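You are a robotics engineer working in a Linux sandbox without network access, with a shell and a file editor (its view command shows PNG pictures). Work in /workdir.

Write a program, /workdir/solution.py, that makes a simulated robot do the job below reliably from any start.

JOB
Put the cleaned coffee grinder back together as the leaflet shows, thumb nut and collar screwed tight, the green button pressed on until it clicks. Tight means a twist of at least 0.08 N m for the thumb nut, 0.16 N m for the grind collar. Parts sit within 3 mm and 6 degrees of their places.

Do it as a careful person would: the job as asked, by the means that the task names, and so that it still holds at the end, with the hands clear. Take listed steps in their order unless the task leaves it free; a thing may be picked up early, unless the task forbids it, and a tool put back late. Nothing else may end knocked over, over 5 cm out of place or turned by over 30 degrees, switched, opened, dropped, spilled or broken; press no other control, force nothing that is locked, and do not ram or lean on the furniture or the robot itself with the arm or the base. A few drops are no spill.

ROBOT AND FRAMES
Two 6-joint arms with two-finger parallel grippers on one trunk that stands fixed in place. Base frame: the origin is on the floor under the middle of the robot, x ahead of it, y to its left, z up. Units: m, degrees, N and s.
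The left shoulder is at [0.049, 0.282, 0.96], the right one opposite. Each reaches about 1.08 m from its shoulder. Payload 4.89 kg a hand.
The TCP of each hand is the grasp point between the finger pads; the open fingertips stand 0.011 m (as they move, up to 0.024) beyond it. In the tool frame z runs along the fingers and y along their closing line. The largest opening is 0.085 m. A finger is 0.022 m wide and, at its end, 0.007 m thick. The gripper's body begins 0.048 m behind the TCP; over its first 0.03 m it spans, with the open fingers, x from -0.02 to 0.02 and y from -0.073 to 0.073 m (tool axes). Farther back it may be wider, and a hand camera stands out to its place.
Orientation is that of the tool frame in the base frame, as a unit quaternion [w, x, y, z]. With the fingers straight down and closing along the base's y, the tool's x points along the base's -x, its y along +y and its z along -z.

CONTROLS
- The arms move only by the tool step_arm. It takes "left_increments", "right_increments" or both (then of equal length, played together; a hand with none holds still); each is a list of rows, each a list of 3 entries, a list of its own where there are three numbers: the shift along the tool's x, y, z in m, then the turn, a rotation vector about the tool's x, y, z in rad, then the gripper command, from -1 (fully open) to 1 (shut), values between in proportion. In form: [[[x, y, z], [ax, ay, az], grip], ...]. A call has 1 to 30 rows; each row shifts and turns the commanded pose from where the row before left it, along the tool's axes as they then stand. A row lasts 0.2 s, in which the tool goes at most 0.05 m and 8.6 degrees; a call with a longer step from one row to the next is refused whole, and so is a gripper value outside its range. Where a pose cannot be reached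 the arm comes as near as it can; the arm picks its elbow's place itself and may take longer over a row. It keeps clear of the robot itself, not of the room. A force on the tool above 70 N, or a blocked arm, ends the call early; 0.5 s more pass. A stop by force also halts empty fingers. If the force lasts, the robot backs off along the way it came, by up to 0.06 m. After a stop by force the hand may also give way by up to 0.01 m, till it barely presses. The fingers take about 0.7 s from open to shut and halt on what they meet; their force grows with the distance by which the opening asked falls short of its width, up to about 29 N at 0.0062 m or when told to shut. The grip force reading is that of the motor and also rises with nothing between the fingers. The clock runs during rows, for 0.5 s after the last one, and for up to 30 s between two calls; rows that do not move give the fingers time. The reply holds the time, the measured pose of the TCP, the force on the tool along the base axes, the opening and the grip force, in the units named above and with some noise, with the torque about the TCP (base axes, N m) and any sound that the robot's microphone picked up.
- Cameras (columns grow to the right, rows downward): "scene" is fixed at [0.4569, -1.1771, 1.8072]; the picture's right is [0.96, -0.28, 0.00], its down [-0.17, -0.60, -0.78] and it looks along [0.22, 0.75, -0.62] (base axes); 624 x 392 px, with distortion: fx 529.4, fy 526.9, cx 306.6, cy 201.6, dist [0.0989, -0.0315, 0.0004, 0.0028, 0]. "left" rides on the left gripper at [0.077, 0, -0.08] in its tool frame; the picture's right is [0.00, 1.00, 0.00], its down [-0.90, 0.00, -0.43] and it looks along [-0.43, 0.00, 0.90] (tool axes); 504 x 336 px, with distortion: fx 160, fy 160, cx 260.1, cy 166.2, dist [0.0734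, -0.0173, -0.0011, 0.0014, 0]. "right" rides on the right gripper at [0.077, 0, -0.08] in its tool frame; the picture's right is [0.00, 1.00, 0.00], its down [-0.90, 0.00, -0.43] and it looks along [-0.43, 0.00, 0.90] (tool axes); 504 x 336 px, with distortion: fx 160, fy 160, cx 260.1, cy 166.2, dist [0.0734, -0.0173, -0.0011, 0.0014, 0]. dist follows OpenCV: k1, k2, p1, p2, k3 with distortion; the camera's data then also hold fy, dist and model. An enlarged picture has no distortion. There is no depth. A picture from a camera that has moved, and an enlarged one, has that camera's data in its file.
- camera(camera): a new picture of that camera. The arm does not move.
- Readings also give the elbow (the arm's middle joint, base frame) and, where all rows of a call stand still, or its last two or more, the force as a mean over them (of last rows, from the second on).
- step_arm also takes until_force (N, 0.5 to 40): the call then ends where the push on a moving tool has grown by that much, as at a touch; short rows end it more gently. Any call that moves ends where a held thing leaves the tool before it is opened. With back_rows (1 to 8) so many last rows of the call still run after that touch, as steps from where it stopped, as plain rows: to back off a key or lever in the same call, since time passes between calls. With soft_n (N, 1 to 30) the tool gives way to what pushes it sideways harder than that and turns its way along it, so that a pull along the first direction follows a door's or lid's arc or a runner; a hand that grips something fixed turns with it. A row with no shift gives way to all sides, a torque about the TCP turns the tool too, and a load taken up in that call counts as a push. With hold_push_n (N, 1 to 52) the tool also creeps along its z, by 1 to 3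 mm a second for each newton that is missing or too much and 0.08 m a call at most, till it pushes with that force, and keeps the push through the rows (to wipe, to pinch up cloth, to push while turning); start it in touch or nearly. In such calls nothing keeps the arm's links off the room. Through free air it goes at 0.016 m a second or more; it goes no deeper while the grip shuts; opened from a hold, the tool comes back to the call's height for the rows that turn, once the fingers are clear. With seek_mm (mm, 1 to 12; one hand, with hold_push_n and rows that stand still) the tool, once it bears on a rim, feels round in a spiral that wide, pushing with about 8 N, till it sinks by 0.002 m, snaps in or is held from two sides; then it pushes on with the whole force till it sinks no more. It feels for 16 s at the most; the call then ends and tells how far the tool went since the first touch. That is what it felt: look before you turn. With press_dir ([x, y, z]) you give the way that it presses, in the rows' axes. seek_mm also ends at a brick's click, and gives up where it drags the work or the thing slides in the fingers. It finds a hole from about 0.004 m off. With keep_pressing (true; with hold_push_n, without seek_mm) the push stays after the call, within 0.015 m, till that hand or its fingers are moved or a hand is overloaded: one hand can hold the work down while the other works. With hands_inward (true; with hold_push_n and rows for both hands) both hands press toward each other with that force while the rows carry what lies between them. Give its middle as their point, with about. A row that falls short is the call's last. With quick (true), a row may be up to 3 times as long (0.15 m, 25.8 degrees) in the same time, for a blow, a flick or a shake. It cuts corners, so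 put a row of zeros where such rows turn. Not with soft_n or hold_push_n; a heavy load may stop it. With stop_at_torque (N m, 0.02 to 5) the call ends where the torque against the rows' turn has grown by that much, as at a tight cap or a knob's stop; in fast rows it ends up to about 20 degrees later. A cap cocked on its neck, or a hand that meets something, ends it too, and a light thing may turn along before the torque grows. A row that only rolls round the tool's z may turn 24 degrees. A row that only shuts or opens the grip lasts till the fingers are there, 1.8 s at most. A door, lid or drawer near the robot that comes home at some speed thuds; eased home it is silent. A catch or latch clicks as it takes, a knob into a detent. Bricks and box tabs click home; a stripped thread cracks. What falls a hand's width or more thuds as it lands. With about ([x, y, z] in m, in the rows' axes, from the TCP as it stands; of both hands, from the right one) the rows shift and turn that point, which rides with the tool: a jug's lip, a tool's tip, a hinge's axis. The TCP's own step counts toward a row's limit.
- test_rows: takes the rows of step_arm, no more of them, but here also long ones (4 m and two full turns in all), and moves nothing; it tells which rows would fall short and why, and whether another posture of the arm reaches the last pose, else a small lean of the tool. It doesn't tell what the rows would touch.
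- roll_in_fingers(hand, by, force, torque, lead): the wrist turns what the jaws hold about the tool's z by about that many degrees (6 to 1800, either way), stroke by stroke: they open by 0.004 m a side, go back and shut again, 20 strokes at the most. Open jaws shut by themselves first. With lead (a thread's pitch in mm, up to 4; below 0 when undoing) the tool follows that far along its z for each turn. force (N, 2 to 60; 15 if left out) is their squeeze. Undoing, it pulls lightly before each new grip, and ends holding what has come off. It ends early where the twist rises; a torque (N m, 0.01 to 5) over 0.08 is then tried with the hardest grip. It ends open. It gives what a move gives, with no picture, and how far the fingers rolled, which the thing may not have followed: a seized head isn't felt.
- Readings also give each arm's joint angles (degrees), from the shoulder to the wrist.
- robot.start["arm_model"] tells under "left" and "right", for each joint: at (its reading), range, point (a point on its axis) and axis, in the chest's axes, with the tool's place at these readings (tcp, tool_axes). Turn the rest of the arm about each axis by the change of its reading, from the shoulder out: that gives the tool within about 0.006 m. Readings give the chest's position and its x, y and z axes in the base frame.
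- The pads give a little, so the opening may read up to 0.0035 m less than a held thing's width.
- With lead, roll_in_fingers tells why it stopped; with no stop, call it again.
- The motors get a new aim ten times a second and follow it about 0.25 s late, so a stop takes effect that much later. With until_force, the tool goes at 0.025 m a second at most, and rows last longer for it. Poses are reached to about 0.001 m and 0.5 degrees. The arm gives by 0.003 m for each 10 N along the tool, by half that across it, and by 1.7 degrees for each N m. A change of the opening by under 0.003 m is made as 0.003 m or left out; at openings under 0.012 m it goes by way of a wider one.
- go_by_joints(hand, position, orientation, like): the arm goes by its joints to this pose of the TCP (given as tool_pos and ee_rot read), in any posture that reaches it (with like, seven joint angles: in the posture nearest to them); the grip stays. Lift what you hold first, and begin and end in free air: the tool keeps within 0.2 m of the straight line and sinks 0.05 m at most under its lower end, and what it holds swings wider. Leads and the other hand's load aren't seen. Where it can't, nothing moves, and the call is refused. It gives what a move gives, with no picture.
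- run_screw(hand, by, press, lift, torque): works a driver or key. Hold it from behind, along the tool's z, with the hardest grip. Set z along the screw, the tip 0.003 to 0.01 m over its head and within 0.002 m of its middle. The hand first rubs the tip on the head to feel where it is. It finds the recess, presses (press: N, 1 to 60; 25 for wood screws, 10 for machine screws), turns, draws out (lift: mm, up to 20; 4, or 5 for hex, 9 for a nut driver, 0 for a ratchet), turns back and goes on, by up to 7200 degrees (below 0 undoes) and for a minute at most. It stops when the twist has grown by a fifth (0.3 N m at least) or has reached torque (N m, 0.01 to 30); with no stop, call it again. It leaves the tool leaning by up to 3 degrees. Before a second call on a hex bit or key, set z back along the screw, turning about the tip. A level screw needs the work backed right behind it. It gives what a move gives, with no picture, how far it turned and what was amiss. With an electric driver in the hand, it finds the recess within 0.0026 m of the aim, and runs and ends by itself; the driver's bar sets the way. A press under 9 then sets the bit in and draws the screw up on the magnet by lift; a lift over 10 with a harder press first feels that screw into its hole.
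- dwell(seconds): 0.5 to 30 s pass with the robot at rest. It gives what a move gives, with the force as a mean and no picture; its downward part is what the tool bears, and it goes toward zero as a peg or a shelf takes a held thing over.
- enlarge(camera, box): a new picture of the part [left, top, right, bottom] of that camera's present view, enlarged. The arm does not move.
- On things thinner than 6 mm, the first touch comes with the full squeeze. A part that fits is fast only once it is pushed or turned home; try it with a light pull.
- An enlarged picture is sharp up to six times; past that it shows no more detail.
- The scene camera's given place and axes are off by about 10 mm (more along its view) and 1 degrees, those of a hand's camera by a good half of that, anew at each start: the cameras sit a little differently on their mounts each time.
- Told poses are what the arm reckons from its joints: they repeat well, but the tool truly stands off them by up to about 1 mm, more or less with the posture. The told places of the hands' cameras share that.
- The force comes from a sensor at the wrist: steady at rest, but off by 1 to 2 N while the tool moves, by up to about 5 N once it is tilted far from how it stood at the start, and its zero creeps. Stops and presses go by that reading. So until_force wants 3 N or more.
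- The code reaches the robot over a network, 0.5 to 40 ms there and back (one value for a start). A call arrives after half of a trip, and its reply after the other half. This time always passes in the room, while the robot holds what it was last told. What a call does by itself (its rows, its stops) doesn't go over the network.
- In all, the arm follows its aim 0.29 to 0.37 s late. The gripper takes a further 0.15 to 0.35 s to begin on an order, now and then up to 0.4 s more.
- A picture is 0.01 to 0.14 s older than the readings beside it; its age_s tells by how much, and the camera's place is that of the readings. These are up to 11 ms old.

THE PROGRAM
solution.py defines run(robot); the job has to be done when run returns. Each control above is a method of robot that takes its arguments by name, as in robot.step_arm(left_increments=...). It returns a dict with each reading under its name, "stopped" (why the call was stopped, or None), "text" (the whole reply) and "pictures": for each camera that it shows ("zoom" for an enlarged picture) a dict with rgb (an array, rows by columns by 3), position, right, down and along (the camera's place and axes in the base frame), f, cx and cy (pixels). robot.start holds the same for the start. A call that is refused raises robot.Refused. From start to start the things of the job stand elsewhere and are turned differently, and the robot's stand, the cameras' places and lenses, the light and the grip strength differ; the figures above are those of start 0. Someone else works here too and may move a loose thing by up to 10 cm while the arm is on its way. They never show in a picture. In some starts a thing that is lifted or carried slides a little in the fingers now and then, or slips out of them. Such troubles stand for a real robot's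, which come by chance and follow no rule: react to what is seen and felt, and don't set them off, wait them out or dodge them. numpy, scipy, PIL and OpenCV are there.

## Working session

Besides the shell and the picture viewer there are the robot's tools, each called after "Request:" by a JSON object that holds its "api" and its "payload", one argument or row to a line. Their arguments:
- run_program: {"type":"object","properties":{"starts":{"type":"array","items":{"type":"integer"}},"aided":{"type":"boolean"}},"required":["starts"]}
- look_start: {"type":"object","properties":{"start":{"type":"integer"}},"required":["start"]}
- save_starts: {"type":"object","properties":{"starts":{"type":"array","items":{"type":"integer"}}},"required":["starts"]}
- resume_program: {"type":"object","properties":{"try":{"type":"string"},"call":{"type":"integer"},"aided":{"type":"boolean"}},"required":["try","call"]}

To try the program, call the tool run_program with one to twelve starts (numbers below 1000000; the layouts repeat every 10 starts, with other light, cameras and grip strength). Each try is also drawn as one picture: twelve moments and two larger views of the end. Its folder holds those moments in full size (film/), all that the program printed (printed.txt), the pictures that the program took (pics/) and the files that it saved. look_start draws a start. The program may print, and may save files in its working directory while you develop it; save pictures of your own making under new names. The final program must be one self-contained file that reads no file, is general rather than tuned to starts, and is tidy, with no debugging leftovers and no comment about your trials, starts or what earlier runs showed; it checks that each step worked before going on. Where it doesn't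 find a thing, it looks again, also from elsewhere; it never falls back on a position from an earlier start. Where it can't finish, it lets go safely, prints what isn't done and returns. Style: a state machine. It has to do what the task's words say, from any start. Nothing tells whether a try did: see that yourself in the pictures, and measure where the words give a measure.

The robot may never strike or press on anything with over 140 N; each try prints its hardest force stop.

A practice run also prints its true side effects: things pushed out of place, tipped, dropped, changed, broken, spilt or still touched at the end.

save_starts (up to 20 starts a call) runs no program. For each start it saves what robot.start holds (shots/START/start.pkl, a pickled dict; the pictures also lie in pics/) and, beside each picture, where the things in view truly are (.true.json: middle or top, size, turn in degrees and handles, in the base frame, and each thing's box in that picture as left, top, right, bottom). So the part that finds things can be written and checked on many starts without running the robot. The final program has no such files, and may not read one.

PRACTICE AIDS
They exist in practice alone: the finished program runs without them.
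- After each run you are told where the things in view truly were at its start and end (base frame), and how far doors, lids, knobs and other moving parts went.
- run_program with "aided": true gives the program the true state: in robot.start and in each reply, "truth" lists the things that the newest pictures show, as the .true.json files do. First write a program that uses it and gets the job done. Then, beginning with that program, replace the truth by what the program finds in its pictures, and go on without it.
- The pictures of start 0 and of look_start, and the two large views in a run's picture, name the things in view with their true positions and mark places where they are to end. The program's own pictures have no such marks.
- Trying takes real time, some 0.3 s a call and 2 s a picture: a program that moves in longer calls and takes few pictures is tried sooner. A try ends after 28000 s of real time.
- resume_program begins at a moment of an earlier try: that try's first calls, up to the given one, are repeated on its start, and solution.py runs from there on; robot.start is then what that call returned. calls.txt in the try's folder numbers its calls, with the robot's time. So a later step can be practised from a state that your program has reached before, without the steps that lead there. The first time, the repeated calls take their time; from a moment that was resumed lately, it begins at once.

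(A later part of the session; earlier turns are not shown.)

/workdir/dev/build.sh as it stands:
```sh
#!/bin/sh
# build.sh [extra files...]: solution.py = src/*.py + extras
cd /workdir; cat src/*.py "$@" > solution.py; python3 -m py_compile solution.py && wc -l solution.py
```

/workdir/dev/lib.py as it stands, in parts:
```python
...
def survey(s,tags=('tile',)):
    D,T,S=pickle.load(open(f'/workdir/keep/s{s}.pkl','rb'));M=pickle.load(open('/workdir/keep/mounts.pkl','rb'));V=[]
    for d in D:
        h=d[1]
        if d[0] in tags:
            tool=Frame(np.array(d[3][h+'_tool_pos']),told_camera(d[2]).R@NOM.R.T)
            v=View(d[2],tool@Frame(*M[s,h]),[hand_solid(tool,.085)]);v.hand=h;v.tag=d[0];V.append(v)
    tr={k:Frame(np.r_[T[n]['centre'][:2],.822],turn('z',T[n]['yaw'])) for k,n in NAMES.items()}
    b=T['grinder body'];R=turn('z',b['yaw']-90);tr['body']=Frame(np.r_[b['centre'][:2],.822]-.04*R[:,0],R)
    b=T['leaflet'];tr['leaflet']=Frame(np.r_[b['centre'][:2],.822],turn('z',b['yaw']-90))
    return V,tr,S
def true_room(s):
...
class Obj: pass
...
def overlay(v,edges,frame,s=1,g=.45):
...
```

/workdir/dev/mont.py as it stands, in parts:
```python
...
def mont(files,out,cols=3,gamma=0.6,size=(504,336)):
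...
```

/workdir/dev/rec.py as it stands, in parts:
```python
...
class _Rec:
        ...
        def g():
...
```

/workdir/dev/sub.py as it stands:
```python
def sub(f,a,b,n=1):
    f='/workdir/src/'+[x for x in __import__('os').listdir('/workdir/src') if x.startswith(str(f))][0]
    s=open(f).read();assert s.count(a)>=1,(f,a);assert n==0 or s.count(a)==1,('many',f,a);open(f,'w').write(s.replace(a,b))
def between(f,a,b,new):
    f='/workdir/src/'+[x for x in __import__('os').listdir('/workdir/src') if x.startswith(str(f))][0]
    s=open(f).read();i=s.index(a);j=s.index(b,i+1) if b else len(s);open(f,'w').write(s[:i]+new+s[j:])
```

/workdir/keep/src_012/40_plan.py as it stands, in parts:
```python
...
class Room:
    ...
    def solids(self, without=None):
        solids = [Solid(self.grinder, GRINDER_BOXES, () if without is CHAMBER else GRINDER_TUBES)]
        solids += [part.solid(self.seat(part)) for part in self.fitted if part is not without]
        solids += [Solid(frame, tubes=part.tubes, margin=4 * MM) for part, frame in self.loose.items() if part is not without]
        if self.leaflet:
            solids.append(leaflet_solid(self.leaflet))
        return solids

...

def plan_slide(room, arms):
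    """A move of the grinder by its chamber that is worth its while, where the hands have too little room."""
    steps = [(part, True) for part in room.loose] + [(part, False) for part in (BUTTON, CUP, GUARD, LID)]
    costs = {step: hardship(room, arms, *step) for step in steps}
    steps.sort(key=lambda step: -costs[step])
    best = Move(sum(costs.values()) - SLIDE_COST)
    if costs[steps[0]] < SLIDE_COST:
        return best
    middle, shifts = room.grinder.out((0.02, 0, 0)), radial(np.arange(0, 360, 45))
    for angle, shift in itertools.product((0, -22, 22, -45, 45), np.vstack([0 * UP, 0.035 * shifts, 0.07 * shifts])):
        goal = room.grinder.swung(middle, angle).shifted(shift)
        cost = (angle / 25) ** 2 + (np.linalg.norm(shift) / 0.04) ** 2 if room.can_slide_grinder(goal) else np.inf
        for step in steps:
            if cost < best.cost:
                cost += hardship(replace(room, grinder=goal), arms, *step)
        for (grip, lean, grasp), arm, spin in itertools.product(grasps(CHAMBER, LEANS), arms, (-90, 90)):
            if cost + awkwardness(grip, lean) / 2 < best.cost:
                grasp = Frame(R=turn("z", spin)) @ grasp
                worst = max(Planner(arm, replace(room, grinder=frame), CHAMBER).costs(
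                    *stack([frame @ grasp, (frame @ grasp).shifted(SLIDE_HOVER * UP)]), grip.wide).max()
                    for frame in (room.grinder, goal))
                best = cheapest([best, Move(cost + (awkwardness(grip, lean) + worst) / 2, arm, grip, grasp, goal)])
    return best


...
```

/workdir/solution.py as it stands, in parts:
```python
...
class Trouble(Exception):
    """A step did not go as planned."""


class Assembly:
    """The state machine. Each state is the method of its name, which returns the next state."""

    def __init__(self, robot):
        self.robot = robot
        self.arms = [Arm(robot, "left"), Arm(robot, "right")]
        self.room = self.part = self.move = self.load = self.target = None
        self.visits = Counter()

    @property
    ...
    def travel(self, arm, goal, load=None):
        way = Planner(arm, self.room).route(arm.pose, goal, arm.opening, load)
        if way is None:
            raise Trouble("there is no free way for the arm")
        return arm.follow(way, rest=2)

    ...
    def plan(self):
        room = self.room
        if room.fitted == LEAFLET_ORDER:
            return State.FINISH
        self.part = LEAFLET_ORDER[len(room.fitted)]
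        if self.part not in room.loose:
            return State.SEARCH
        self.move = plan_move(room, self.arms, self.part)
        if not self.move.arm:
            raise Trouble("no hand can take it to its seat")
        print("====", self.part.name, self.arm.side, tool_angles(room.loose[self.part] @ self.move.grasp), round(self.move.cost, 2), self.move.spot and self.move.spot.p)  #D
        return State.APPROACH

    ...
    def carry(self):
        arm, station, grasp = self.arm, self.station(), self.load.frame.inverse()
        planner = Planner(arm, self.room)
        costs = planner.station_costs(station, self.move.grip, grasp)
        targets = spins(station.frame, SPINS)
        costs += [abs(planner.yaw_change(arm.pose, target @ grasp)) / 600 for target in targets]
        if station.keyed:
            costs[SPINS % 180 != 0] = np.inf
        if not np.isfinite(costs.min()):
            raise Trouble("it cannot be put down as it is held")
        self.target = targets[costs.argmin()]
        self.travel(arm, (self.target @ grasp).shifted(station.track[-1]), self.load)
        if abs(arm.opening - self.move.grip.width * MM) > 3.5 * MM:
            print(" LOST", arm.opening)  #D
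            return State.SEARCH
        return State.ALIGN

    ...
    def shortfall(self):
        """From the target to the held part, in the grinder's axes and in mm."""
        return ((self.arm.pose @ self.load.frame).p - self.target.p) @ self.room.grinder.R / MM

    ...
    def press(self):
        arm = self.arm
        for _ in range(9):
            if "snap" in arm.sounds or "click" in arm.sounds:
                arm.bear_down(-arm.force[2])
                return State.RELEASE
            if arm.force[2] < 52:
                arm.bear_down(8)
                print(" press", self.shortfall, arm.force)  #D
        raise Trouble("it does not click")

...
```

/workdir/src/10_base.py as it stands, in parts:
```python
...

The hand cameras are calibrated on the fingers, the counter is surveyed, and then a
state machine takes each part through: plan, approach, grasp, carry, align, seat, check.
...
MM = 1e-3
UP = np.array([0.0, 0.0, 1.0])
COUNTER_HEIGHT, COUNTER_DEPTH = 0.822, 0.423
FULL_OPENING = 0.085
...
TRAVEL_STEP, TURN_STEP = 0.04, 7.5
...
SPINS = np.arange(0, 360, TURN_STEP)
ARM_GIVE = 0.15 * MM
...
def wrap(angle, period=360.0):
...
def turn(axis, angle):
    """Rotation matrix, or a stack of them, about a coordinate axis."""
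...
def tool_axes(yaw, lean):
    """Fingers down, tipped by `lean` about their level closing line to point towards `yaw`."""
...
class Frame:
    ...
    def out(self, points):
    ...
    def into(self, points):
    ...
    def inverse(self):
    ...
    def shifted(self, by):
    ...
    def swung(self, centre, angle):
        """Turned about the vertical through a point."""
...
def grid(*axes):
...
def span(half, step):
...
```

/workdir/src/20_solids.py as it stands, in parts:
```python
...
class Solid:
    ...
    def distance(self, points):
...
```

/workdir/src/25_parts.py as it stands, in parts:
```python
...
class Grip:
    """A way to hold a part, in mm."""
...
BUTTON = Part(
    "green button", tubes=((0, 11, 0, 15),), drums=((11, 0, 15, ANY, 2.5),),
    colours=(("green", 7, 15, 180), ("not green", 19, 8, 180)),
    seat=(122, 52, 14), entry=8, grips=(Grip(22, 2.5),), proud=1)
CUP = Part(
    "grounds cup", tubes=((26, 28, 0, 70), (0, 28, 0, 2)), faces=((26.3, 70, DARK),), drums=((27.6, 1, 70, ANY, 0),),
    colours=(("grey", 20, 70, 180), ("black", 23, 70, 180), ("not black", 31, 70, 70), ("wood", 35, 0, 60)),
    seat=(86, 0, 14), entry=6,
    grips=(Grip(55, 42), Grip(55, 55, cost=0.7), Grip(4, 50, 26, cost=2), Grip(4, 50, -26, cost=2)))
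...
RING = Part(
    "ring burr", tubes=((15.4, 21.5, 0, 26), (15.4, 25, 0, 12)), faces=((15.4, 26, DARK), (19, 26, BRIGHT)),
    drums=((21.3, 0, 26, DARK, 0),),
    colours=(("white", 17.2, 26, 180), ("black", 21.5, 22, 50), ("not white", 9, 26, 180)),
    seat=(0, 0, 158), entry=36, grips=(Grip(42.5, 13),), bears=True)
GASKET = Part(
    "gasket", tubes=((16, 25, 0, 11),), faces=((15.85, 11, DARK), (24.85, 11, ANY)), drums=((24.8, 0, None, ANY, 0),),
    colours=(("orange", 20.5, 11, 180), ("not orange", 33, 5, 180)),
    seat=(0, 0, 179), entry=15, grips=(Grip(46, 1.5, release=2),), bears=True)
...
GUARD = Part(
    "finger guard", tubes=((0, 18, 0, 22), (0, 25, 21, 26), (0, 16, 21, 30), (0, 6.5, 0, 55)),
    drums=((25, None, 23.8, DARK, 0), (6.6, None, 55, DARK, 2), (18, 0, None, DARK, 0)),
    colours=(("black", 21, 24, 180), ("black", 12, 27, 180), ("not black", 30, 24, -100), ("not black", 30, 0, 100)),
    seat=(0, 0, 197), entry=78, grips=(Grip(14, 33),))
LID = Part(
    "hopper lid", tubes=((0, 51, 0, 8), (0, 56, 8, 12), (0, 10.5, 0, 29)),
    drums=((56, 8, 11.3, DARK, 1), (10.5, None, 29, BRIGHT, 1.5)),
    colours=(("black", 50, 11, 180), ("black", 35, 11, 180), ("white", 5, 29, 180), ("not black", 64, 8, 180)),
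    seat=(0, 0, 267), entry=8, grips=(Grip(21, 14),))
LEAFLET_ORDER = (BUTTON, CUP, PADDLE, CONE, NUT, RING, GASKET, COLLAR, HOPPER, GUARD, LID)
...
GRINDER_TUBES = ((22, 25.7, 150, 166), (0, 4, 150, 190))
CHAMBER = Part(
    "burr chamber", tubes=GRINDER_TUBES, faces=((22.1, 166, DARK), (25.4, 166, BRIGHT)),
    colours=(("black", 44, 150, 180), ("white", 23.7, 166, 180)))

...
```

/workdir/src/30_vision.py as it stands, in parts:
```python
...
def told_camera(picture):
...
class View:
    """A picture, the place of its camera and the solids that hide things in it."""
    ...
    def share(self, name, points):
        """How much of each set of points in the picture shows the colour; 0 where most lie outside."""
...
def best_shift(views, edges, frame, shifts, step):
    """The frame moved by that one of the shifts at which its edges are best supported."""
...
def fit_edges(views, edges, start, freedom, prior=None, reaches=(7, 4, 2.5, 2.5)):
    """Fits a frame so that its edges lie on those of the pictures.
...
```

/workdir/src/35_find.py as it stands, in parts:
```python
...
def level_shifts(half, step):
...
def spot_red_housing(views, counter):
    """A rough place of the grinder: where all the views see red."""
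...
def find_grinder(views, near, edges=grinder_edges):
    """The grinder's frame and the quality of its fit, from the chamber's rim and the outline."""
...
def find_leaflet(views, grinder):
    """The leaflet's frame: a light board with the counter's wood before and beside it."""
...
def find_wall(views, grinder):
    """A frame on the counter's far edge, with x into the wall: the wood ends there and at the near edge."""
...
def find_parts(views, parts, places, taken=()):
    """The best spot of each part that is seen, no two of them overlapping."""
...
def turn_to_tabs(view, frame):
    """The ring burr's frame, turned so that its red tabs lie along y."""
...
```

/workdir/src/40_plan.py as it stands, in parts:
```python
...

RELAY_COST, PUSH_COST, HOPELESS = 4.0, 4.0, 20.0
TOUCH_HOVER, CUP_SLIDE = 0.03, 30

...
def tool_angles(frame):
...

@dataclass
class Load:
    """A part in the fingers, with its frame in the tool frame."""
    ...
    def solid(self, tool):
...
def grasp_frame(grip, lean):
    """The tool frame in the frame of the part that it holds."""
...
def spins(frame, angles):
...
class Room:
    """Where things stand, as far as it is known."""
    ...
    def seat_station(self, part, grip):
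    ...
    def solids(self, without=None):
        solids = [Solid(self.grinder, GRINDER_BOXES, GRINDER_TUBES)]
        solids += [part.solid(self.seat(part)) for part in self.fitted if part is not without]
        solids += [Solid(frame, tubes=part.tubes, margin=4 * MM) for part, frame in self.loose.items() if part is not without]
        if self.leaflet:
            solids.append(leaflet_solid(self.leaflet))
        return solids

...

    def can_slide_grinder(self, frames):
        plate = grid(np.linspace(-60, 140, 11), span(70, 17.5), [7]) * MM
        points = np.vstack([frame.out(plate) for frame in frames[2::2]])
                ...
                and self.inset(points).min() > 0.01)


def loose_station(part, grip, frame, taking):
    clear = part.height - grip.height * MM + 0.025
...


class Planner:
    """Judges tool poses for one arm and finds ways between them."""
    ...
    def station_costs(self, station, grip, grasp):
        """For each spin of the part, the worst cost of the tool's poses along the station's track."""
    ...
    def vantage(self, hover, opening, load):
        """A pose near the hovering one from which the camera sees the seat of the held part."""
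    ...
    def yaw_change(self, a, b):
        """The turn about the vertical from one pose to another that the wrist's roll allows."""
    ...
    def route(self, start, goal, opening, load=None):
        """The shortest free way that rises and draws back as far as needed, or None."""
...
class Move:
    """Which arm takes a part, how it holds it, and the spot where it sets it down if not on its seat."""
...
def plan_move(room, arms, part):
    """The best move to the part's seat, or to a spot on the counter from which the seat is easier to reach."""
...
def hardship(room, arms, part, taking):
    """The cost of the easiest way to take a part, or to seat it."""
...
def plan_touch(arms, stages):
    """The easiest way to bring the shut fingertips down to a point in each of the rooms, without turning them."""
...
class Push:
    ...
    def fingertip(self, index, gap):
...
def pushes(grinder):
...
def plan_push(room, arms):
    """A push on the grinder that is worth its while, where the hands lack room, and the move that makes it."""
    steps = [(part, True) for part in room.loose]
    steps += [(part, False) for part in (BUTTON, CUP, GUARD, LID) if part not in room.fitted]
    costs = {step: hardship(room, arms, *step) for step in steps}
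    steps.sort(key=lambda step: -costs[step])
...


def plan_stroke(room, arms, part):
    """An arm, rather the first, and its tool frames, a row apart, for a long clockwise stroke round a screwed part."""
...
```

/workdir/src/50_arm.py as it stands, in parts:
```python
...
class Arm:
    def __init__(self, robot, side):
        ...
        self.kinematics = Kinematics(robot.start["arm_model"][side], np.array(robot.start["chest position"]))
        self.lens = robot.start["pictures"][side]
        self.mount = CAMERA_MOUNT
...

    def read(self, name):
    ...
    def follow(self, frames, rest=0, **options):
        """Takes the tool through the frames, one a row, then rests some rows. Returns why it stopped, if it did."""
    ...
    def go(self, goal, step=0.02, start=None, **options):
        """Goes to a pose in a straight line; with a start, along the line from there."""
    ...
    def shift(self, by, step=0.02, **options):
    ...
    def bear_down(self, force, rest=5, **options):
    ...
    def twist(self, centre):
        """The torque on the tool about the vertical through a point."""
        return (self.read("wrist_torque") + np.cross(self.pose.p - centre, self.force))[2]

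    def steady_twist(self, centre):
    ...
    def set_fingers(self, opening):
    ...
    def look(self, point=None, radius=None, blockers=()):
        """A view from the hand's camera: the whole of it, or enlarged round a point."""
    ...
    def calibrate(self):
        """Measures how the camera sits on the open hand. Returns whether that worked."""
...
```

```bash
cd /workdir/dev && python3 - <<'E'
from lib import *
room,S=true_room(9);rb=Obj();rb.start=S;arms=[Arm(rb,'left'),Arm(rb,'right')]
plate = grid(np.linspace(-60, 140, 11), span(70, 17.5), [7]) * MM
print('now',np.array([s.distance(room.grinder.out(plate)).min() for s in room.solids()[1:]])/MM)
for push in pushes(room.grinder):
    if push.point[1]<.069 or push.point[0]>.05 or len(push.frames)<12: continue
    after=replace(room,grinder=push.frames[-1]);g=after.grinder
    P=np.vstack([f.out(plate) for f in push.frames[2::2]]);d=[s.distance(P).min() for s in room.solids()[1:]]
    print(push.point[:2]/MM,len(push.frames),round(wrap(g.yaw-room.grinder.yaw)),round(min(d)/MM),np.argmin(d),np.array([hardship(after,arms,p,False) for p in (BUTTON,CUP)]),np.array([plan_touch(arms,[s]).cost for s in [(room, push.fingertip(0, 20)), (room, push.fingertip(0, 8) + 0.012 * UP),(after, push.fingertip(-1, 20)), (after, push.fingertip(-1, 8) + 0.012 * UP)]]))
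E
```

```text
now [ 97.76  41.89 204.22 340.48 308.04 100.35 130.76 214.28 147.34 203.3  389.6   16.33]
[40. 70.] 15 -5 -38 11 [20. 20.] [2.44 2.8  2.26 2.58]
[40. 70.] 23 -8 -38 11 [20. 20.] [2.44 2.8  1.75 1.75]
[40. 70.] 15 3 -25 11 [ 3.89 20.  ] [2.44 2.8  1.61 2.67]
[40. 70.] 23 5 -32 11 [ 2.39 20.  ] [2.44 2.8  1.36 1.76]
[40. 70.] 15 -11 -42 11 [20. 20.] [2.44 2.8  2.19 2.67]
[40. 70.] 23 -18 -45 11 [20. 20.] [2.44 2.8  2.19 2.86]
[-40.  70.] 15 16 -9 11 [ 2.64 20.  ] [ inf  inf 1.45 1.74]
[-40.  70.] 23 25 -22 11 [ 2.34 20.  ] [ inf  inf 1.32 1.74]
[-40.  70.] 15 18 9 11 [ 2.39 20.  ] [ inf  inf 1.32 1.74]
[-40.  70.] 23 28 5 11 [ 1.2 20. ] [ inf  inf 1.35 1.74]
[-40.  70.] 15 11 -32 11 [20. 20.] [ inf  inf 1.57 1.75]
[-40.  70.] 23 17 -58 11 [20. 20.] [ inf  inf 1.32 1.74]
```

```bash
cd /workdir && cat > src/60_job.py <<'E'


# ---------------------------------------------------------------- the job

# Where the hands look from, one after the other: distance ahead, distance to either side, lean.
STANCES = ((0.72, 0.28, 15), (0.62, 0.45, 5), (0.8, 0.19, 15), (0.6, 0.2, 10))


class State(Enum):
    SURVEY = auto()
    SEARCH = auto()
    MAKE_ROOM = auto()
    PLAN = auto()
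    APPROACH = auto()
    GRASP = auto()
    CARRY = auto()
    SET_DOWN = auto()
    ALIGN = auto()
    SLIDE_IN = auto()
    SEAT = auto()
    RELEASE = auto()
    PRESS = auto()
    SCREW = auto()
    CHECK = auto()
    RECOVER = auto()
    FINISH = auto()
    GIVE_UP = auto()
    DONE = auto()


class Trouble(Exception):
    """A step did not go as planned."""


class Assembly:
    """The state machine. Each state is the method of its name, which returns the next state."""

    def __init__(self, robot):
        self.robot = robot
        self.arms = [Arm(robot, "left"), Arm(robot, "right")]
        self.room = self.part = self.move = self.load = self.target = None
        self.visits = Counter()

    def run(self, state=State.SURVEY):
        while state is not State.DONE:
            self.visits[state, self.part] += 1
            if self.visits[state, self.part] > 6:
                state = State.GIVE_UP
            try:
                state = getattr(self, state.name.lower())()
            except (Trouble, self.robot.Refused) as trouble:
                print(f"{state.name}{f' ({self.part.name})' if self.part else ''}: {trouble}")
                state = State.DONE if state is State.GIVE_UP else State.RECOVER

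    # -- helpers

    @property
    def arm(self):
        return self.move.arm

    @property
    def station(self):
        part, move = self.part, self.move
        return loose_station(part, move.grip, move.spot, False) if move.spot else self.room.seat_station(part, move.grip)

    @property
    def goal(self):
        """The tool's pose with the held part at its target."""
        return self.target @ self.load.frame.inverse()

    @property
    def shortfall(self):
        """From the target to the held part, in the grinder's axes and in mm."""
        return ((self.arm.pose @ self.load.frame).p - self.target.p) @ self.room.grinder.R / MM

    def travel(self, arm, goal):
        load = self.load if self.load and arm is self.arm else None
        way = Planner(arm, self.room).route(arm.pose, goal, arm.opening, load)
        if way is None:
            raise Trouble("there is no free way for the arm")
        stopped = arm.follow(way, rest=2)
        if load:
            self.feel_load()
        if stopped:
            raise Trouble(stopped)

    def park(self, keep=None):
        for arm in self.arms:
            goal = Frame(np.array([0.48, 0.5 * arm.outward, 1.2]), tool_axes(15 * arm.outward, 0))
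            if arm is not keep and np.linalg.norm(goal.p - arm.pose.p) > 0.02:
                self.travel(arm, goal)

    def take_stance(self, state, middle):
        ahead, aside, lean = STANCES[(self.visits[state, self.part] - 1) % len(STANCES)]
        if any(arm.pose.p[2] < 1.18 for arm in self.arms) and self.room:
            self.park()
        goals = {arm: Frame(np.array([ahead, middle + aside * arm.outward, 1.19]), tool_axes(0, lean)) for arm in self.arms}
        for arm in sorted(goals, key=lambda arm: (arm.pose.p[1] - goals[arm].p[1]) * arm.outward):
            if np.linalg.norm(goals[arm].p - arm.pose.p) > 0.05:
                arm.go(goals[arm], TRAVEL_STEP, rest=2)
            if arm.grip > -1:
                arm.set_fingers(FULL_OPENING)

    def feel_load(self):
        width = self.move.grip.width * MM
        if self.arm.opening < max(width - 5 * MM, width / 3):
            self.load = None
            raise Trouble("it slipped out of the fingers")

    def see_load(self):
        """Measures how the part sits in the fingers. Returns whether it has stayed where it was."""
        arm, part = self.arm, self.part
        expected = arm.pose @ self.load.frame
        view = arm.look(expected.out(UP * part.height / 2), 1.3 * part.radius + 0.014)
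        frame, quality = fit_edges([view], part.edges, expected, (3, 3, 3, 4, 4, 4), reaches=(12, 7, 4, 2.5, 2.5))
        if (expected.inverse() @ frame).tilt < 1.5:
            frame, quality = fit_edges([view], part.edges, Frame(frame.p, expected.R), (3, 3, 3, 0, 0, 0))
        change = expected.inverse() @ frame
        print(" in hand", change.p / MM, round(change.tilt, 1), round(quality, 2))  #D
        self.load.frame = arm.pose.inverse() @ frame
        return np.linalg.norm(change.p) < 3 * MM and change.tilt < 3

    def see_grinder(self, arm):
        """Measures the grinder's place anew from where the hand is. Returns whether it was found."""
        room = self.room
        blockers = [part.solid(frame) for part, frame in room.loose.items()]
        if self.load:
            blockers.append(self.load.solid(arm.pose))
        seat = room.seat(self.part).p
        views = [arm.look((seat + room.grinder.out((0.02, 0, 0.12))) / 2, 0.12, blockers),
                 arm.look(seat, self.part.radius + 0.025, blockers)]
        frame, _ = best_shift(views, room.edges, room.grinder, level_shifts(6 * MM, 0.5 * MM), 0.5 * MM)
        frame, quality = fit_edges(views, room.edges, frame, (3, 3, 0.5, 0, 0, 2))
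        print(" grinder", (frame.p - room.grinder.p) / MM, round(frame.yaw - room.grinder.yaw, 2), round(quality, 2))  #D
        if quality > 0.45:
            room.grinder = frame
        return quality > 0.45

    # -- states

    def survey(self):
        views = [View(picture, told_camera(picture)) for picture in self.robot.start["pictures"].values()]
        near = spot_red_housing(views, COUNTER_HEIGHT)
        self.take_stance(State.SURVEY, near[1])
        for arm in self.arms:
            print("calibrated", arm.calibrate())  #D
        grinder, quality = find_grinder([arm.look(near + 0.1 * UP, 0.17) for arm in self.arms], near)
        print("grinder", grinder.p, grinder.yaw, quality)  #D
        self.room = room = Room(grinder)
        wide = [arm.look() for arm in self.arms]
        room.leaflet, room.wall = find_leaflet(wide, grinder), find_wall(wide, grinder)
        return State.SEARCH

    def search(self):
        room = self.room
        self.take_stance(State.SEARCH, room.grinder.p[1])
        tiles = [arm.look(np.array([x, arm.pose.p[1] + y, room.counter]), 0.16, replace(room, loose={}).solids())
                 for arm in self.arms for x in (0.66, 0.93) for y in (-0.17, 0.17)]
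        places = grid(np.arange(0.45, 1.15, 2 * MM), room.grinder.p[1] + span(0.75, 2 * MM), [room.counter])
        room.loose.update(find_parts(tiles, LEAFLET_ORDER[len(room.fitted):], places))
        print("missing", [p.name for p in LEAFLET_ORDER if p not in room.loose and p not in room.fitted])  #D
        return State.PLAN if room.fitted else State.MAKE_ROOM

    def make_room(self):
        return State.PLAN

    def plan(self):
        room = self.room
        if room.fitted == LEAFLET_ORDER:
            return State.FINISH
        self.part = LEAFLET_ORDER[len(room.fitted)]
        if self.part not in room.loose:
            return State.SEARCH
        self.move = plan_move(room, self.arms, self.part)
        if not self.move.arm:
            raise Trouble("no hand can take it to its seat")
        print("====", self.part.name, self.arm.side, tool_angles(room.loose[self.part] @ self.move.grasp), self.move.grip.width, round(self.move.cost, 2), self.move.spot and self.move.spot.p)  #D
        return State.APPROACH

    def approach(self):
        arm, part, move, room = self.arm, self.part, self.move, self.room
        before = room.loose[part]
        self.park(arm)
        arm.set_fingers(move.grip.wide)
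        self.travel(arm, (before @ move.grasp).shifted(loose_station(part, move.grip, before, True).track[-1]))
        for radius, reach in ((1.3 * part.radius + 0.02, 0.016), (0.15, 0.13)):
            view = arm.look(before.p + UP * part.height / 2, radius, room.solids(part))
            others = {other: frame for other, frame in room.loose.items() if other is not part}
            found = find_parts([view], [part], before.p + level_shifts(reach, 2 * MM), others)
            if found:
                break
        else:
            del room.loose[part]
            return State.SEARCH
        frame, quality = fit_edges([view], part.edges, Frame(found[part].p, before.R), (5, 5, 0, 0, 0, 0))
        room.loose[part] = frame = turn_to_tabs(view, frame) if part is RING else frame
        print(" seen", (frame.p - before.p) / MM, round(quality, 2), round(wrap(frame.yaw - before.yaw), 1))  #D
        moved = np.linalg.norm(frame.p - before.p) > 6 * MM or abs(wrap(frame.yaw - before.yaw)) > 4
        return State.PLAN if moved else State.GRASP

    def grasp(self):
        arm, part, move = self.arm, self.part, self.move
        frame = self.room.loose[part]
        goal, hover = frame @ move.grasp, loose_station(part, move.grip, frame, True).track[-1]
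        arm.go(goal, 0.005, goal.shifted(hover), rest=1, until_force=6)
        if np.linalg.norm(arm.pose.p - goal.p) > 3 * MM:
            arm.go(goal.shifted(hover), 0.01)
            raise Trouble("the hand met something on its way down")
        arm.set_fingers(move.grip.width * MM if part is GASKET else 0)
        print(" width", arm.opening, arm.force, (arm.pose.p - goal.p) / MM)  #D
        if abs(arm.opening / MM - move.grip.width) > min(3.5, 0.67 * move.grip.width):
            arm.set_fingers(move.grip.wide)
            arm.shift(hover, 0.01)
            return State.PLAN
        self.load = Load(part, arm.pose.inverse() @ frame)
        del self.room.loose[part]
        arm.shift(hover, 0.008)
        self.feel_load()
        return State.CARRY

    def carry(self):
        arm, station, grasp = self.arm, self.station, self.load.frame.inverse()
        planner = Planner(arm, self.room)
        costs = planner.station_costs(station, self.move.grip, grasp)
        targets = spins(station.frame, SPINS)
        costs += [abs(planner.yaw_change(arm.pose, target @ grasp)) / 600 for target in targets]
        if station.keyed:
            costs[SPINS % 180 != 0] = np.inf
        if not np.isfinite(costs.min()):
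            raise Trouble("it cannot be put down as it is held")
        self.target = targets[costs.argmin()]
        hover = self.goal.shifted(station.track[-1])
        self.travel(arm, hover if self.move.spot else planner.vantage(hover, arm.opening, self.load))
        return State.SET_DOWN if self.move.spot else State.ALIGN

    def set_down(self):
        arm = self.arm
        self.see_load()
        arm.go(self.goal.shifted(0.01 * UP), 0.006)
        arm.shift(-0.016 * UP, 0.002, until_force=4)
        self.room.loose[self.part], self.load = self.target, None
        arm.set_fingers(self.move.grip.wide)
        arm.shift(self.station.track[-1], 0.01)
        return State.PLAN

    def align(self):
        before = self.room.grinder
        if not self.see_grinder(self.arm):
            raise Trouble("the grinder is not where it was")
        self.target = self.room.grinder @ before.inverse() @ self.target
        self.see_load()
        self.travel(self.arm, self.goal.shifted(self.station.track[-1]))
        return State.SLIDE_IN if self.part is CUP else State.SEAT

    def slide_in(self):
        arm, front = self.arm, self.room.grinder.R[:, 0]
        start = self.goal.shifted((CUP_SLIDE * front + 2 * UP) * MM)
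        arm.go(start, 0.003, until_force=5)
        print(" low", self.shortfall)  #D
        arm.go(start.shifted(-(CUP_SLIDE + 7) * MM * front), 0.0015, start, until_force=4)
        print(" in", self.shortfall)  #D
        arm.shift(3 * MM * front, rest=1)
        arm.shift(-6 * MM * UP, 0.001, until_force=4)
        print(" down", self.shortfall)  #D
        return State.RELEASE

    def seat(self):
        arm, part, release = self.arm, self.part, self.move.grip.release
        rest = release + part.proud
        start = self.goal.shifted((part.entry + 4) * MM * UP)
        arm.go(start, 0.004)
        arm.go(self.goal.shifted((rest if release else rest - 4) * MM * UP), 0.004 if part is GUARD else 0.002, start, until_force=5)
        print(" down", self.shortfall, arm.force)  #D
        if self.shortfall[2] > rest + 2.5:
            arm.bear_down(6, seek_mm=3)
            print(" sought", self.shortfall, arm.force)  #D
        self.feel_load()
        if self.shortfall[2] < rest + 2.5:
            return State.RELEASE
        arm.shift((self.goal.p + self.station.track[-1] - arm.pose.p) * UP, 0.005)
        return State.CARRY

    def release(self):
        arm, part = self.arm, self.part
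        away = self.goal.shifted(self.station.track[2])
        self.load, self.room.loose[part] = None, self.room.seat(part).shifted(part.proud * MM * UP)
        arm.set_fingers(self.move.grip.slack)
        arm.shift((away.p - arm.pose.p) * UP, 0.008, rest=2)
        return State.SCREW if part.pitch else State.PRESS if part.proud else State.CHECK

    def press(self):
        part, room = self.part, self.room
        top = room.loose[part].out(UP * part.height)
        self.move = move = plan_touch([self.arm], [(room, top + MM * UP)])
        arm, pose = move.arm, Frame(top) @ move.grasp
        arm.set_fingers(0)
        self.travel(arm, pose.shifted(0.015 * UP))
        arm.sounds = ""
        arm.go(pose.shifted(-4 * MM * UP), 0.003, until_force=4)
        for force in (18, 28, 40, 52):
            arm.bear_down(force)
            print(" press", (arm.pose.p - pose.p) / MM, arm.force)  #D
            if "snap" in arm.sounds or "click" in arm.sounds:
                break
        arm.go(pose.shifted(TOUCH_HOVER * UP), 0.008, rest=2)
        if not arm.sounds:
            raise Trouble("it does not click")
        return State.CHECK

    def screw(self):
        part, room, slack = self.part, self.room, self.move.grip.slack
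        arm, stroke = plan_stroke(room, sorted(self.arms, key=lambda arm: arm is not self.arm), part)
        self.move.arm, before = arm, room.grinder
        print(" stroke", arm.side, len(stroke), tool_angles(stroke[0]))  #D
        self.park(arm)
        arm.set_fingers(slack)
        self.travel(arm, stroke[0].shifted(0.035 * UP))
        self.see_grinder(arm)
        axis, stroke = room.grinder.p, [frame.shifted(-before.p) for frame in stroke]
        arm.go(stroke[0].shifted(axis), 0.005, until_force=6)
        turned, needed, sweep = 0, 360 * part.proud / part.pitch, (len(stroke) - 1) * TURN_STEP
        while turned < needed + 1000:
            arm.set_fingers(0)
            start, step = arm.pose, TURN_STEP if turned + sweep < needed - 150 else TURN_STEP / 2
            stopped = arm.follow([start.swung(axis, -angle).shifted(-(0.3 + part.pitch * angle / 360) * MM * UP)
                                  for angle in np.arange(step, sweep + 1, step)], stop_at_torque=part.torque + 0.04)
            done = (tool_angles(start)[0] - tool_angles(arm.pose)[0] + 20) % 360 - 20
            turned, strain = turned + done, arm.force
            print(" turned", round(turned), arm.force, arm.read("wrist_torque")[2], arm.opening)  #D
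            arm.set_fingers(slack)
            axis = axis + (strain - arm.force) * (1, 1, 0) * ARM_GIVE / 2
            arm.follow([frame.shifted(axis) for frame in stroke[max(0, round(done / TURN_STEP))::-1]], rest=1)
            if stopped and self.tighten(axis):
                break
        arm.shift(0.035 * UP, 0.008, rest=2)
        return State.CHECK

    def tighten(self, axis):
        arm, enough = self.arm, 1.5 * self.part.torque + 0.08
        idle = arm.steady_twist(axis)
        arm.set_fingers(0)
        for _ in range(30):
            arm.follow([arm.pose.swung(axis, -0.8)], rest=2)
            print(round(arm.twist(axis) - idle, 2), end=" ")  #D
            tight = arm.twist(axis) - idle > enough and arm.steady_twist(axis) - idle > enough - 0.03
            if tight:
                break
        arm.set_fingers(self.move.grip.slack)
        return tight

    def check(self):
        part, room = self.part, self.room
        seat = room.seat(part)
        view = self.arm.look(seat.p + UP * part.height / 2, 1.3 * part.radius + 0.02, room.solids(part))
        frame, quality = fit_edges([view], part.edges, seat, (3, 3, 3, 4, 4, 0), reaches=(12, 7, 4, 2.5, 2.5))
        print(" sits", seat.into(frame.p) / MM, round(frame.tilt, 1), round(quality, 2))  #D
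        room.fitted += (part,)
        del room.loose[part]
        return State.PLAN

    def recover(self):
        for arm in self.arms:
            arm.look()
        if not self.load:
            self.search()
        return State.GIVE_UP

    def finish(self):
        self.park()
        return State.DONE

    def give_up(self):
        print("GIVE UP")
        return State.DONE


def run(robot):
    Assembly(robot).run()
E
cat > /tmp/x.py <<'E'
def _HOOK(job):
    room=job.room;G=room.grinder
    def rep(t):
        b=job.robot.truth['grinder body'];print(t,G.into(arm.pose.p)/MM,arm.force@G.R,arm.opening,G.into(b['centre'])/MM,b['yaw'],b['tilt'])
    p=G.out((.04,-.07,.004));u=G.R[:,1]
    m=plan_touch(job.arms,[(room,p-.02*u),(room,p-.008*u+.012*UP)]);arm=m.arm;job.move=m
    job.park(arm);arm.set_fingers(0);pose=Frame(p-.02*u)@m.grasp
    job.travel(arm,pose.shifted(.03*UP));arm.go(pose,.005,rest=2);rep('down')
    for i in range(7): arm.shift(.004*u,.002,rest=2);rep('push')
    arm.shift(-.015*u);arm.shift(.03*UP)
    b=job.robot.truth['grinder body'];R=turn('z',b['yaw']-90);room.grinder=G=Frame(np.r_[b['centre'][:2],.822]-.04*R[:,0],R)
    goal=G@Frame(R=turn('z',90))@grasp_frame(Grip(51,152),20)
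    arm.set_fingers(.067);job.travel(arm,goal.shifted(.05*UP));arm.go(goal,.005,rest=2,until_force=6);rep('open')
    for i in range(7): arm.shift(-.003*G.R[:,0],.002,rest=2);rep('tip')
    arm.go(goal,.002,rest=2);arm.set_fingers(0);rep('grip')
    up=(arm.pose.R[2]).tolist()
    arm.follow([],rest=6,hold_push_n=12,press_dir=up);rep('pull')
    for i in range(4): arm.shift(-.012*G.R[:,0],.002,rest=2,hold_push_n=12,press_dir=up);rep('drag')
    arm.set_fingers(.067);rep('let go')
E
python3 dev/resume.py 012_start9 make_room 18 /tmp/x.py
```

```text
1663 solution.py
try 012_start9 call 18
```

Request:
{"api": "resume_program", "payload": {
  "try": "012_start9",
  "call": 18,
  "aided": true
}}

```text
start 9: the program ran to its end; ended at 42 s after 14 calls; force stops 0; side effects: grinder body is still touched; picture: runs/013_start9/film.png
truly, at the start (base frame, m): grinder body middle [0.864, 0.03, 0.917], turned 59.0 degrees; paddle wheel middle [0.645, 0.296, 0.828], turned -55.0 degrees; cone burr middle [0.717, 0.486, 0.831], turned -46.0 degrees; ring burr middle [0.726, 0.236, 0.835], turned 75.0 degrees; gasket middle [0.851, 0.297, 0.827], turned 149.0 degrees; bean hopper middle [0.703, -0.193, 0.864], turned 165.0 degrees; finger guard middle [0.802, 0.373, 0.849], turned 90.0 degrees; hopper lid middle [0.698, -0.476, 0.836], turned -121.0 degrees; grounds cup middle [0.867, 0.196, 0.857], turned 35.0 degrees; thumb nut middle [0.683, -0.318, 0.829], turned -105.0 degrees; grind collar middle [0.956, 0.346, 0.847], turned 174.0 degrees; start button middle [0.661, 0.105, 0.829], turned 74.0 degrees
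truly, at the end (base frame, m): grinder body middle [0.866, 0.033, 0.917], turned 59.0 degrees; paddle wheel middle [0.645, 0.296, 0.828], turned -55.0 degrees; cone burr middle [0.717, 0.486, 0.831], turned -46.0 degrees; ring burr middle [0.726, 0.236, 0.835], turned 75.0 degrees; gasket middle [0.851, 0.297, 0.827], turned 149.0 degrees; bean hopper middle [0.703, -0.193, 0.864], turned 165.0 degrees; finger guard middle [0.802, 0.373, 0.849], turned 90.0 degrees; hopper lid middle [0.698, -0.476, 0.836], turned -121.0 degrees; grounds cup middle [0.867, 0.196, 0.857], turned 35.0 degrees; thumb nut middle [0.683, -0.318, 0.829], turned -105.0 degrees; grind collar middle [0.956, 0.346, 0.847], turned 174.0 degrees; start button middle [0.661, 0.105, 0.829], turned 74.0 degrees; top plan drawer middle [0.719, 0.045, 0.693], slid to 0.0 (shut 0.0, open 0.306); leaflet middle [0.913, -0.313, 0.955], turned -90.0 degrees; third plan drawer middle [0.719, 0.045, 0.513], slid to 0.0 (shut 0.0, open 0.306); top guest drawer middle [0.722, -0.375, 0.693], slid to 0.0 (shut 0.0, open 0.306)
truly, parts that move: top plan drawer slides from 0 (shut) to 306 (open) mm: 0 at the start, 0 to 0 on the way, 0 at the end; top guest drawer slides from 0 (shut) to 306 (open) mm: 0 at the start, 0 to 0 on the way, 0 at the end; third plan drawer slides from 0 (shut) to 306 (open) mm: 0 at the start, 0 to 0 on the way, 0 at the end
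EXC  Trouble('there is no free way for the arm')
last  calls 32 time 41.8 cpu 1
```

```bash
cd /workdir && cat runs/013*/log.txt
```

```text
down [ 36.7  -93.28  29.15] [ 0.47 -0.78  0.74] 0.0 [40.28 -0.19 94.55] 59.0 0
push [ 37.65 -89.66  29.35] [ 0.52 -0.56  0.54] 0.0 [40.28 -0.19 94.55] 59.0 0
push [ 36.51 -87.19  30.75] [ 0.6  -4.86  2.19] 0.0 [40.28 -0.19 94.55] 59.0 0
push [ 36.82 -85.02  32.45] [-0.88 -7.67  3.49] 0.0 [40.28 -0.19 94.55] 59.0 0
push [ 36.54 -83.2   33.85] [ -1.08 -13.49   5.77] 0.0 [40.28 -0.19 94.55] 59.0 0
push [ 36.27 -81.02  35.25] [ -1.21 -16.74   8.58] 0.0 [40.28 -0.19 94.55] 59.0 0
push [ 36.39 -77.56  36.75] [ -3.36 -17.76  10.3 ] 0.0 [40.61  1.19 94.55] 59.0 0
push [ 36.5  -74.09  37.75] [ -2.48 -18.81  12.17] 0.0 [40.95  2.56 94.55] 60.0 0
Traceback (most recent call last):
  File "solution.py", line 1634, in run
    if _HOOK: _HOOK(job)
              ~~~~~^^^^^
  File "solution.py", line 1657, in _HOOK
    arm.set_fingers(.067);job.travel(arm,goal.shifted(.05*UP));arm.go(goal,.005,rest=2,until_force=6);rep('open')
                          ~~~~~~~~~~^^^^^^^^^^^^^^^^^^^^^^^^^^
  File "solution.py", line 1249, in travel
    raise Trouble("there is no free way for the arm")
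<run_path>.Trouble: there is no free way for the arm
```

```bash
cd /workdir && cat > /tmp/x.py <<'E'
def _HOOK(job):
    room=job.room;G=room.grinder;arm=job.arms[1];job.move=Move(0,arm)
    def rep(t):
        b=job.robot.truth['grinder body'];print(t,G.into(arm.pose.p)/MM,round(tool_angles(arm.pose)[0]),arm.force@G.R,arm.read('wrist_torque')@G.R,arm.opening,G.into(b['centre'])/MM,b['yaw'],b['tilt'])
    job.park(arm)
    goal=G@Frame(R=turn('z',90))@grasp_frame(Grip(51,151.5),20)
    arm.set_fingers(.067);job.travel(arm,goal.shifted(.05*UP));arm.go(goal,.005,rest=2,until_force=6);rep('open')
    for i in range(6): arm.shift(-.003*G.R[:,0],.002,rest=2);rep('tip')
    arm.go(goal,.002,rest=2);arm.set_fingers(0);rep('grip')
    up=(arm.pose.R[2]).tolist()
    arm.follow([],rest=6,hold_push_n=11,press_dir=up);rep('pull')
    for i in range(3): arm.shift(-.012*G.R[:,0],.002,rest=2,hold_push_n=11,press_dir=up);rep('drag')
    for i in range(2): arm.shift(.012*G.R[:,1],.002,rest=2,hold_push_n=11,press_dir=up);rep('side')
    for i in range(3): arm.go(arm.pose.swung(arm.pose.p,-8).shifted(-.01*G.R[:,0]),.002,rest=2,hold_push_n=11,press_dir=up);rep('turn')
    arm.set_fingers(.067);rep('let go')
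E
python3 dev/resume.py 012_start9 make_room 18 /tmp/x.py
```

```text
1659 solution.py
try 012_start9 call 18
```

Request:
{"api": "resume_program", "payload": {
  "try": "012_start9",
  "call": 18,
  "aided": true
}}

```text
start 9: the program ran to its end; ended at 61 s after 22 calls; force stops 0; side effects: none; picture: runs/014_start9/film.png
truly, at the start (base frame, m): grinder body middle [0.864, 0.03, 0.917], turned 59.0 degrees; paddle wheel middle [0.645, 0.296, 0.828], turned -55.0 degrees; cone burr middle [0.717, 0.486, 0.831], turned -46.0 degrees; ring burr middle [0.726, 0.236, 0.835], turned 75.0 degrees; gasket middle [0.851, 0.297, 0.827], turned 149.0 degrees; bean hopper middle [0.703, -0.193, 0.864], turned 165.0 degrees; finger guard middle [0.802, 0.373, 0.849], turned 90.0 degrees; hopper lid middle [0.698, -0.476, 0.836], turned -121.0 degrees; grounds cup middle [0.867, 0.196, 0.857], turned 35.0 degrees; thumb nut middle [0.683, -0.318, 0.829], turned -105.0 degrees; grind collar middle [0.956, 0.346, 0.847], turned 174.0 degrees; start button middle [0.661, 0.105, 0.829], turned 74.0 degrees
truly, at the end (base frame, m): grinder body middle [0.795, 0.064, 0.917], turned 35.0 degrees; paddle wheel middle [0.645, 0.296, 0.828], turned -55.0 degrees; cone burr middle [0.717, 0.486, 0.831], turned -46.0 degrees; ring burr middle [0.726, 0.236, 0.835], turned 75.0 degrees; gasket middle [0.851, 0.297, 0.827], turned 149.0 degrees; bean hopper middle [0.703, -0.193, 0.864], turned 165.0 degrees; finger guard middle [0.802, 0.373, 0.849], turned 90.0 degrees; hopper lid middle [0.698, -0.476, 0.836], turned -121.0 degrees; grounds cup middle [0.867, 0.196, 0.857], turned 35.0 degrees; thumb nut middle [0.683, -0.318, 0.829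], turned -105.0 degrees; grind collar middle [0.956, 0.346, 0.847], turned 174.0 degrees; start button middle [0.661, 0.105, 0.829], turned 74.0 degrees; top plan drawer middle [0.719, 0.045, 0.693], slid to 0.0 (shut 0.0, open 0.306); leaflet middle [0.913, -0.313, 0.955], turned -90.0 degrees
truly, parts that move: top plan drawer slides from 0 (shut) to 306 (open) mm: 0 at the start, 0 to 0 on the way, 0 at the end
last  calls 40 time 60.8 cpu 0
```

```bash
cd /workdir && cat runs/014*/log.txt
```

```text
open [  0.05  -1.   174.15] 58 [ 0.06  0.85 -0.55] [-0.07 -0.04  0.  ] 0.0672 [40.28 -0.19 94.55] 59.0 0
tip [ -2.92  -1.51 173.85] 58 [ 0.31  0.88 -0.91] [-0.03  0.01  0.03] 0.0672 [40.28 -0.19 94.55] 59.0 0
tip [ -5.96  -0.55 173.55] 58 [ 0.66  1.05 -0.42] [-0.07  0.06  0.04] 0.0672 [40.28 -0.19 94.55] 59.0 0
tip [ -8.15  -1.76 173.75] 59 [ 2.96  1.33 -0.63] [-0.09 -0.04  0.01] 0.0676 [40.28 -0.19 94.55] 59.0 0
tip [ -9.02  -1.48 173.85] 59 [ 8.8   2.31 -1.44] [-0.04 -0.11  0.07] 0.0684 [40.28 -0.19 94.55] 59.0 0
tip [-11.48  -1.68 174.75] 59 [ 9.44  3.03 -0.49] [-0.07 -0.11  0.09] 0.0684 [39.42 -0.71 96.55] 59.0 1
tip [-14.17  -1.68 175.95] 59 [9.75 3.25 1.67] [-0.11 -0.21  0.08] 0.0684 [37.19 -0.89 97.55] 59.0 2
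grip [  0.56  -1.27 173.65] 58 [6.82 2.61 0.95] [-0.1  -0.33 -0.19] 0.0508 [40.28 -0.19 94.55] 59.0 0
pull [ -1.17  -0.92 174.45] 59 [ 7.47  4.06 -9.45] [-0.07 -0.29  0.09] 0.0508 [38.9   0.15 95.55] 59.0 0
drag [-11.72  -0.89 179.15] 59 [ 8.15  2.22 -9.07] [-0.03 -0.4   0.06] 0.0508 [ 32.22  -0.4  100.55] 59.0 4
drag [-24.44  -1.72 179.35] 59 [  7.62   2.42 -11.04] [-0.16 -0.28  0.07] 0.0512 [ 20.55  -0.47 101.55] 59.0 4
drag [-37.12  -1.46 179.15] 59 [  7.24   1.8  -12.04] [ 0.02 -0.2   0.06] 0.0512 [  7.52  -0.2  100.55] 59.0 4
side [-37.04   9.58 182.05] 58 [ 5.95 -4.47 -9.99] [-0.22 -0.19 -0.07] 0.0508 [  6.11   5.97 102.55] 59.0 4
side [-36.13  21.37 185.15] 58 [ 5.86 -4.76 -9.47] [-0.21 -0.21 -0.03] 0.0508 [  7.27  13.69 105.55] 59.0 8
turn [-46.97  21.11 185.45] 50 [  5.15  -4.55 -10.99] [-0.26 -0.25 -0.01] 0.0508 [ -6.07   6.76 105.55] 51.0 8
turn [-58.08  22.07 184.25] 42 [  2.79  -4.21 -13.25] [-0.15  0.02  0.  ] 0.05 [-21.67   5.47  99.55] 42.0 5
turn [-67.39  21.21 184.05] 35 [  2.53  -5.15 -11.  ] [-0.2  -0.16 -0.04] 0.05 [-33.3   -0.43  99.55] 35.0 5
let go [-67.71  19.62 183.35] 35 [-1.    0.19 -1.42] [-0.12 -0.09 -0.04] 0.0668 [-36.35  -6.96  94.55] 35.0 0
```

```bash
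cd /workdir/dev
python3 - <<'E'
from sub import *
old=open('/workdir/keep/src_012/40_plan.py').read()
def piece(a,b): return old[old.index(a):old.index(b)]
between(40,"    def can_slide_grinder","def loose_station",piece("    def can_slide_grinder","def loose_station"))
between(40,"@dataclass\nclass Push","def plan_stroke",piece("def plan_slide","def plan_stroke"))
sub(40,"PUSH_COST, HOPELESS = 4.0, 4.0","SLIDE_COST, HOPELESS = 4.0, 5.0")
sub(40,"TOUCH_HOVER, CUP_SLIDE = 0.03, 30","SLIDE_HOVER, TOUCH_HOVER, CUP_SLIDE = 0.05, 0.03, 30")
sub(40,"GRINDER_BOXES, GRINDER_TUBES","GRINDER_BOXES, () if without is CHAMBER else GRINDER_TUBES")
sub(40,"""    steps = [(part, True) for part in room.loose] + [(part, False) for part in (BUTTON, CUP, GUARD, LID)]
""","""    steps = [(part, True) for part in room.loose]
    steps += [(part, False) for part in (BUTTON, CUP, GUARD, LID) if part not in room.fitted]
""")
sub(25,'''("white", 23.7, 166, 180)))''','''("white", 23.7, 166, 180)), grips=(Grip(51, 151.5),))''')
E
cat > t_fg.py <<'E'
from lib import *
def fg(views,near,edges=grinder_edges):
    plate = grid(np.linspace(70, 130, 5), span(60, 20), [14]) * MM
    def search(starts,half,step):
        found=[best_shift(views,edges,f,level_shifts(half,step),step) for f in starts]
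        return sorted([(score - max(view.share("wood", frame.out(plate)) for view in views),frame) for frame,score in found],key=lambda x:-x[0])
    a=search([Frame(near,R) for R in turn('z',np.arange(0,360,5))],.04,5*MM)
    b=search([f for _,g in a[:4] for f in spins(g,span(4,1))],6*MM,2*MM)
    return fit_edges(views, edges, b[0][1], (5, 5, 5, 0, 0, 3)),[(round(float(s),2),round(f.yaw)) for s,f in a[:4]]
for s in range(10):
    V,tr,S=survey(s,('full',));B=survey(s,('body',))[0];T=tr['body'];t=time.time()
    n0=spot_red_housing([View(p,told_camera(p)) for p in S['pictures'].values()],.822);n=spot_red_housing(V,.822)
    (f,q),a=fg(B,n)
    print(s,(n0-T.p)[:2]/MM,(n-T.p)[:2]/MM,(f.p-T.p)/MM,round(wrap(f.yaw-T.yaw),1),round(q,2),a,round(time.time()-t))
E
python3 t_fg.py
```

```text
0 [-12.49 -38.26] [-22.49   1.74] [ 0.33  0.44 -0.38] -0.0 0.71 [(0.56, -10), (0.38, -5), (0.34, 170), (0.31, -15)] 4
1 [-28.98  -9.6 ] [-28.98   0.4 ] [0.2  0.38 0.77] -0.4 0.72 [(0.55, 175), (0.53, 180), (0.32, 170), (0.31, -175)] 4
2 [-19.85  21.49] [-29.85   1.49] [-1.1  -0.44 -0.22] 0.0 0.61 [(0.49, 175), (0.34, 170), (0.34, 180), (0.21, 165)] 4
3 [-25.61 -21.43] [-15.61   8.57] [-0.45  0.33  0.3 ] 0.5 0.78 [(0.55, 170), (0.48, 175), (0.31, 180), (0.3, 165)] 4
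4 [-12.61 -18.57] [-12.61  -8.57] [-0.19 -1.6   0.62] 0.1 0.69 [(0.49, -170), (0.46, -175), (0.26, -165), (0.25, 180)] 4
5 [-15.39 -12.57] [-15.39   7.43] [ 0.69  0.63 -0.59] 0.4 0.7 [(0.5, -10), (0.49, -5), (0.41, 0), (0.4, -15)] 4
6 [-33.54  -2.27] [-23.54   7.73] [-0.42 -0.68  0.31] -0.0 0.77 [(0.46, -155), (0.45, -160), (0.28, -150), (0.28, -165)] 4
7 [-27.51   9.74] [-27.51  -0.26] [-1.01  1.71  0.2 ] 0.7 0.38 [(0.47, -170), (0.31, -165), (0.25, -175), (0.19, 180)] 4
8 [-49.22 -19.82] [-19.22  10.18] [ 0.36  0.63 -0.07] 0.0 0.68 [(0.68, 5), (0.58, 10), (0.56, 0), (0.51, -170)] 4
9 [-19.71 -10.6 ] [-19.71 -10.6 ] [ 0.4   0.23 -0.06] -0.2 0.74 [(0.59, -30), (0.55, -35), (0.46, -25), (0.43, -40)] 4
```

```bash
cd /workdir/dev && sed -i '/^for s in range/,$d' t_fg.py && python3 - <<'E'
from t_fg import *
F=[]
for s in (7,2):
    V,tr,S=survey(s,('full',));B=survey(s,('body',))[0];T=tr['body']
    (f,q),a=fg(B,T.p)
    for v in B:
        g,q1=fit_edges([v],grinder_edges,f,(5,5,0,0,0,3));print(s,q,(g.p-T.p)/MM,q1)
        F.append(overlay(v,grinder_edges,f,2))
mont(F,'/tmp/m.png',2,1,(756,504))
E
```

```text
7 0.3779527559055118 [-2.28  2.03  0.23] 0.6733780760626398
7 0.3779527559055118 [1.14 2.37 0.23] 0.7894736842105263
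2 0.6108647450110865 [-1.74 -0.21 -0.23] 0.7422907488986784
2 0.6108647450110865 [-0.07  0.27 -0.23] 0.7053571428571429
```

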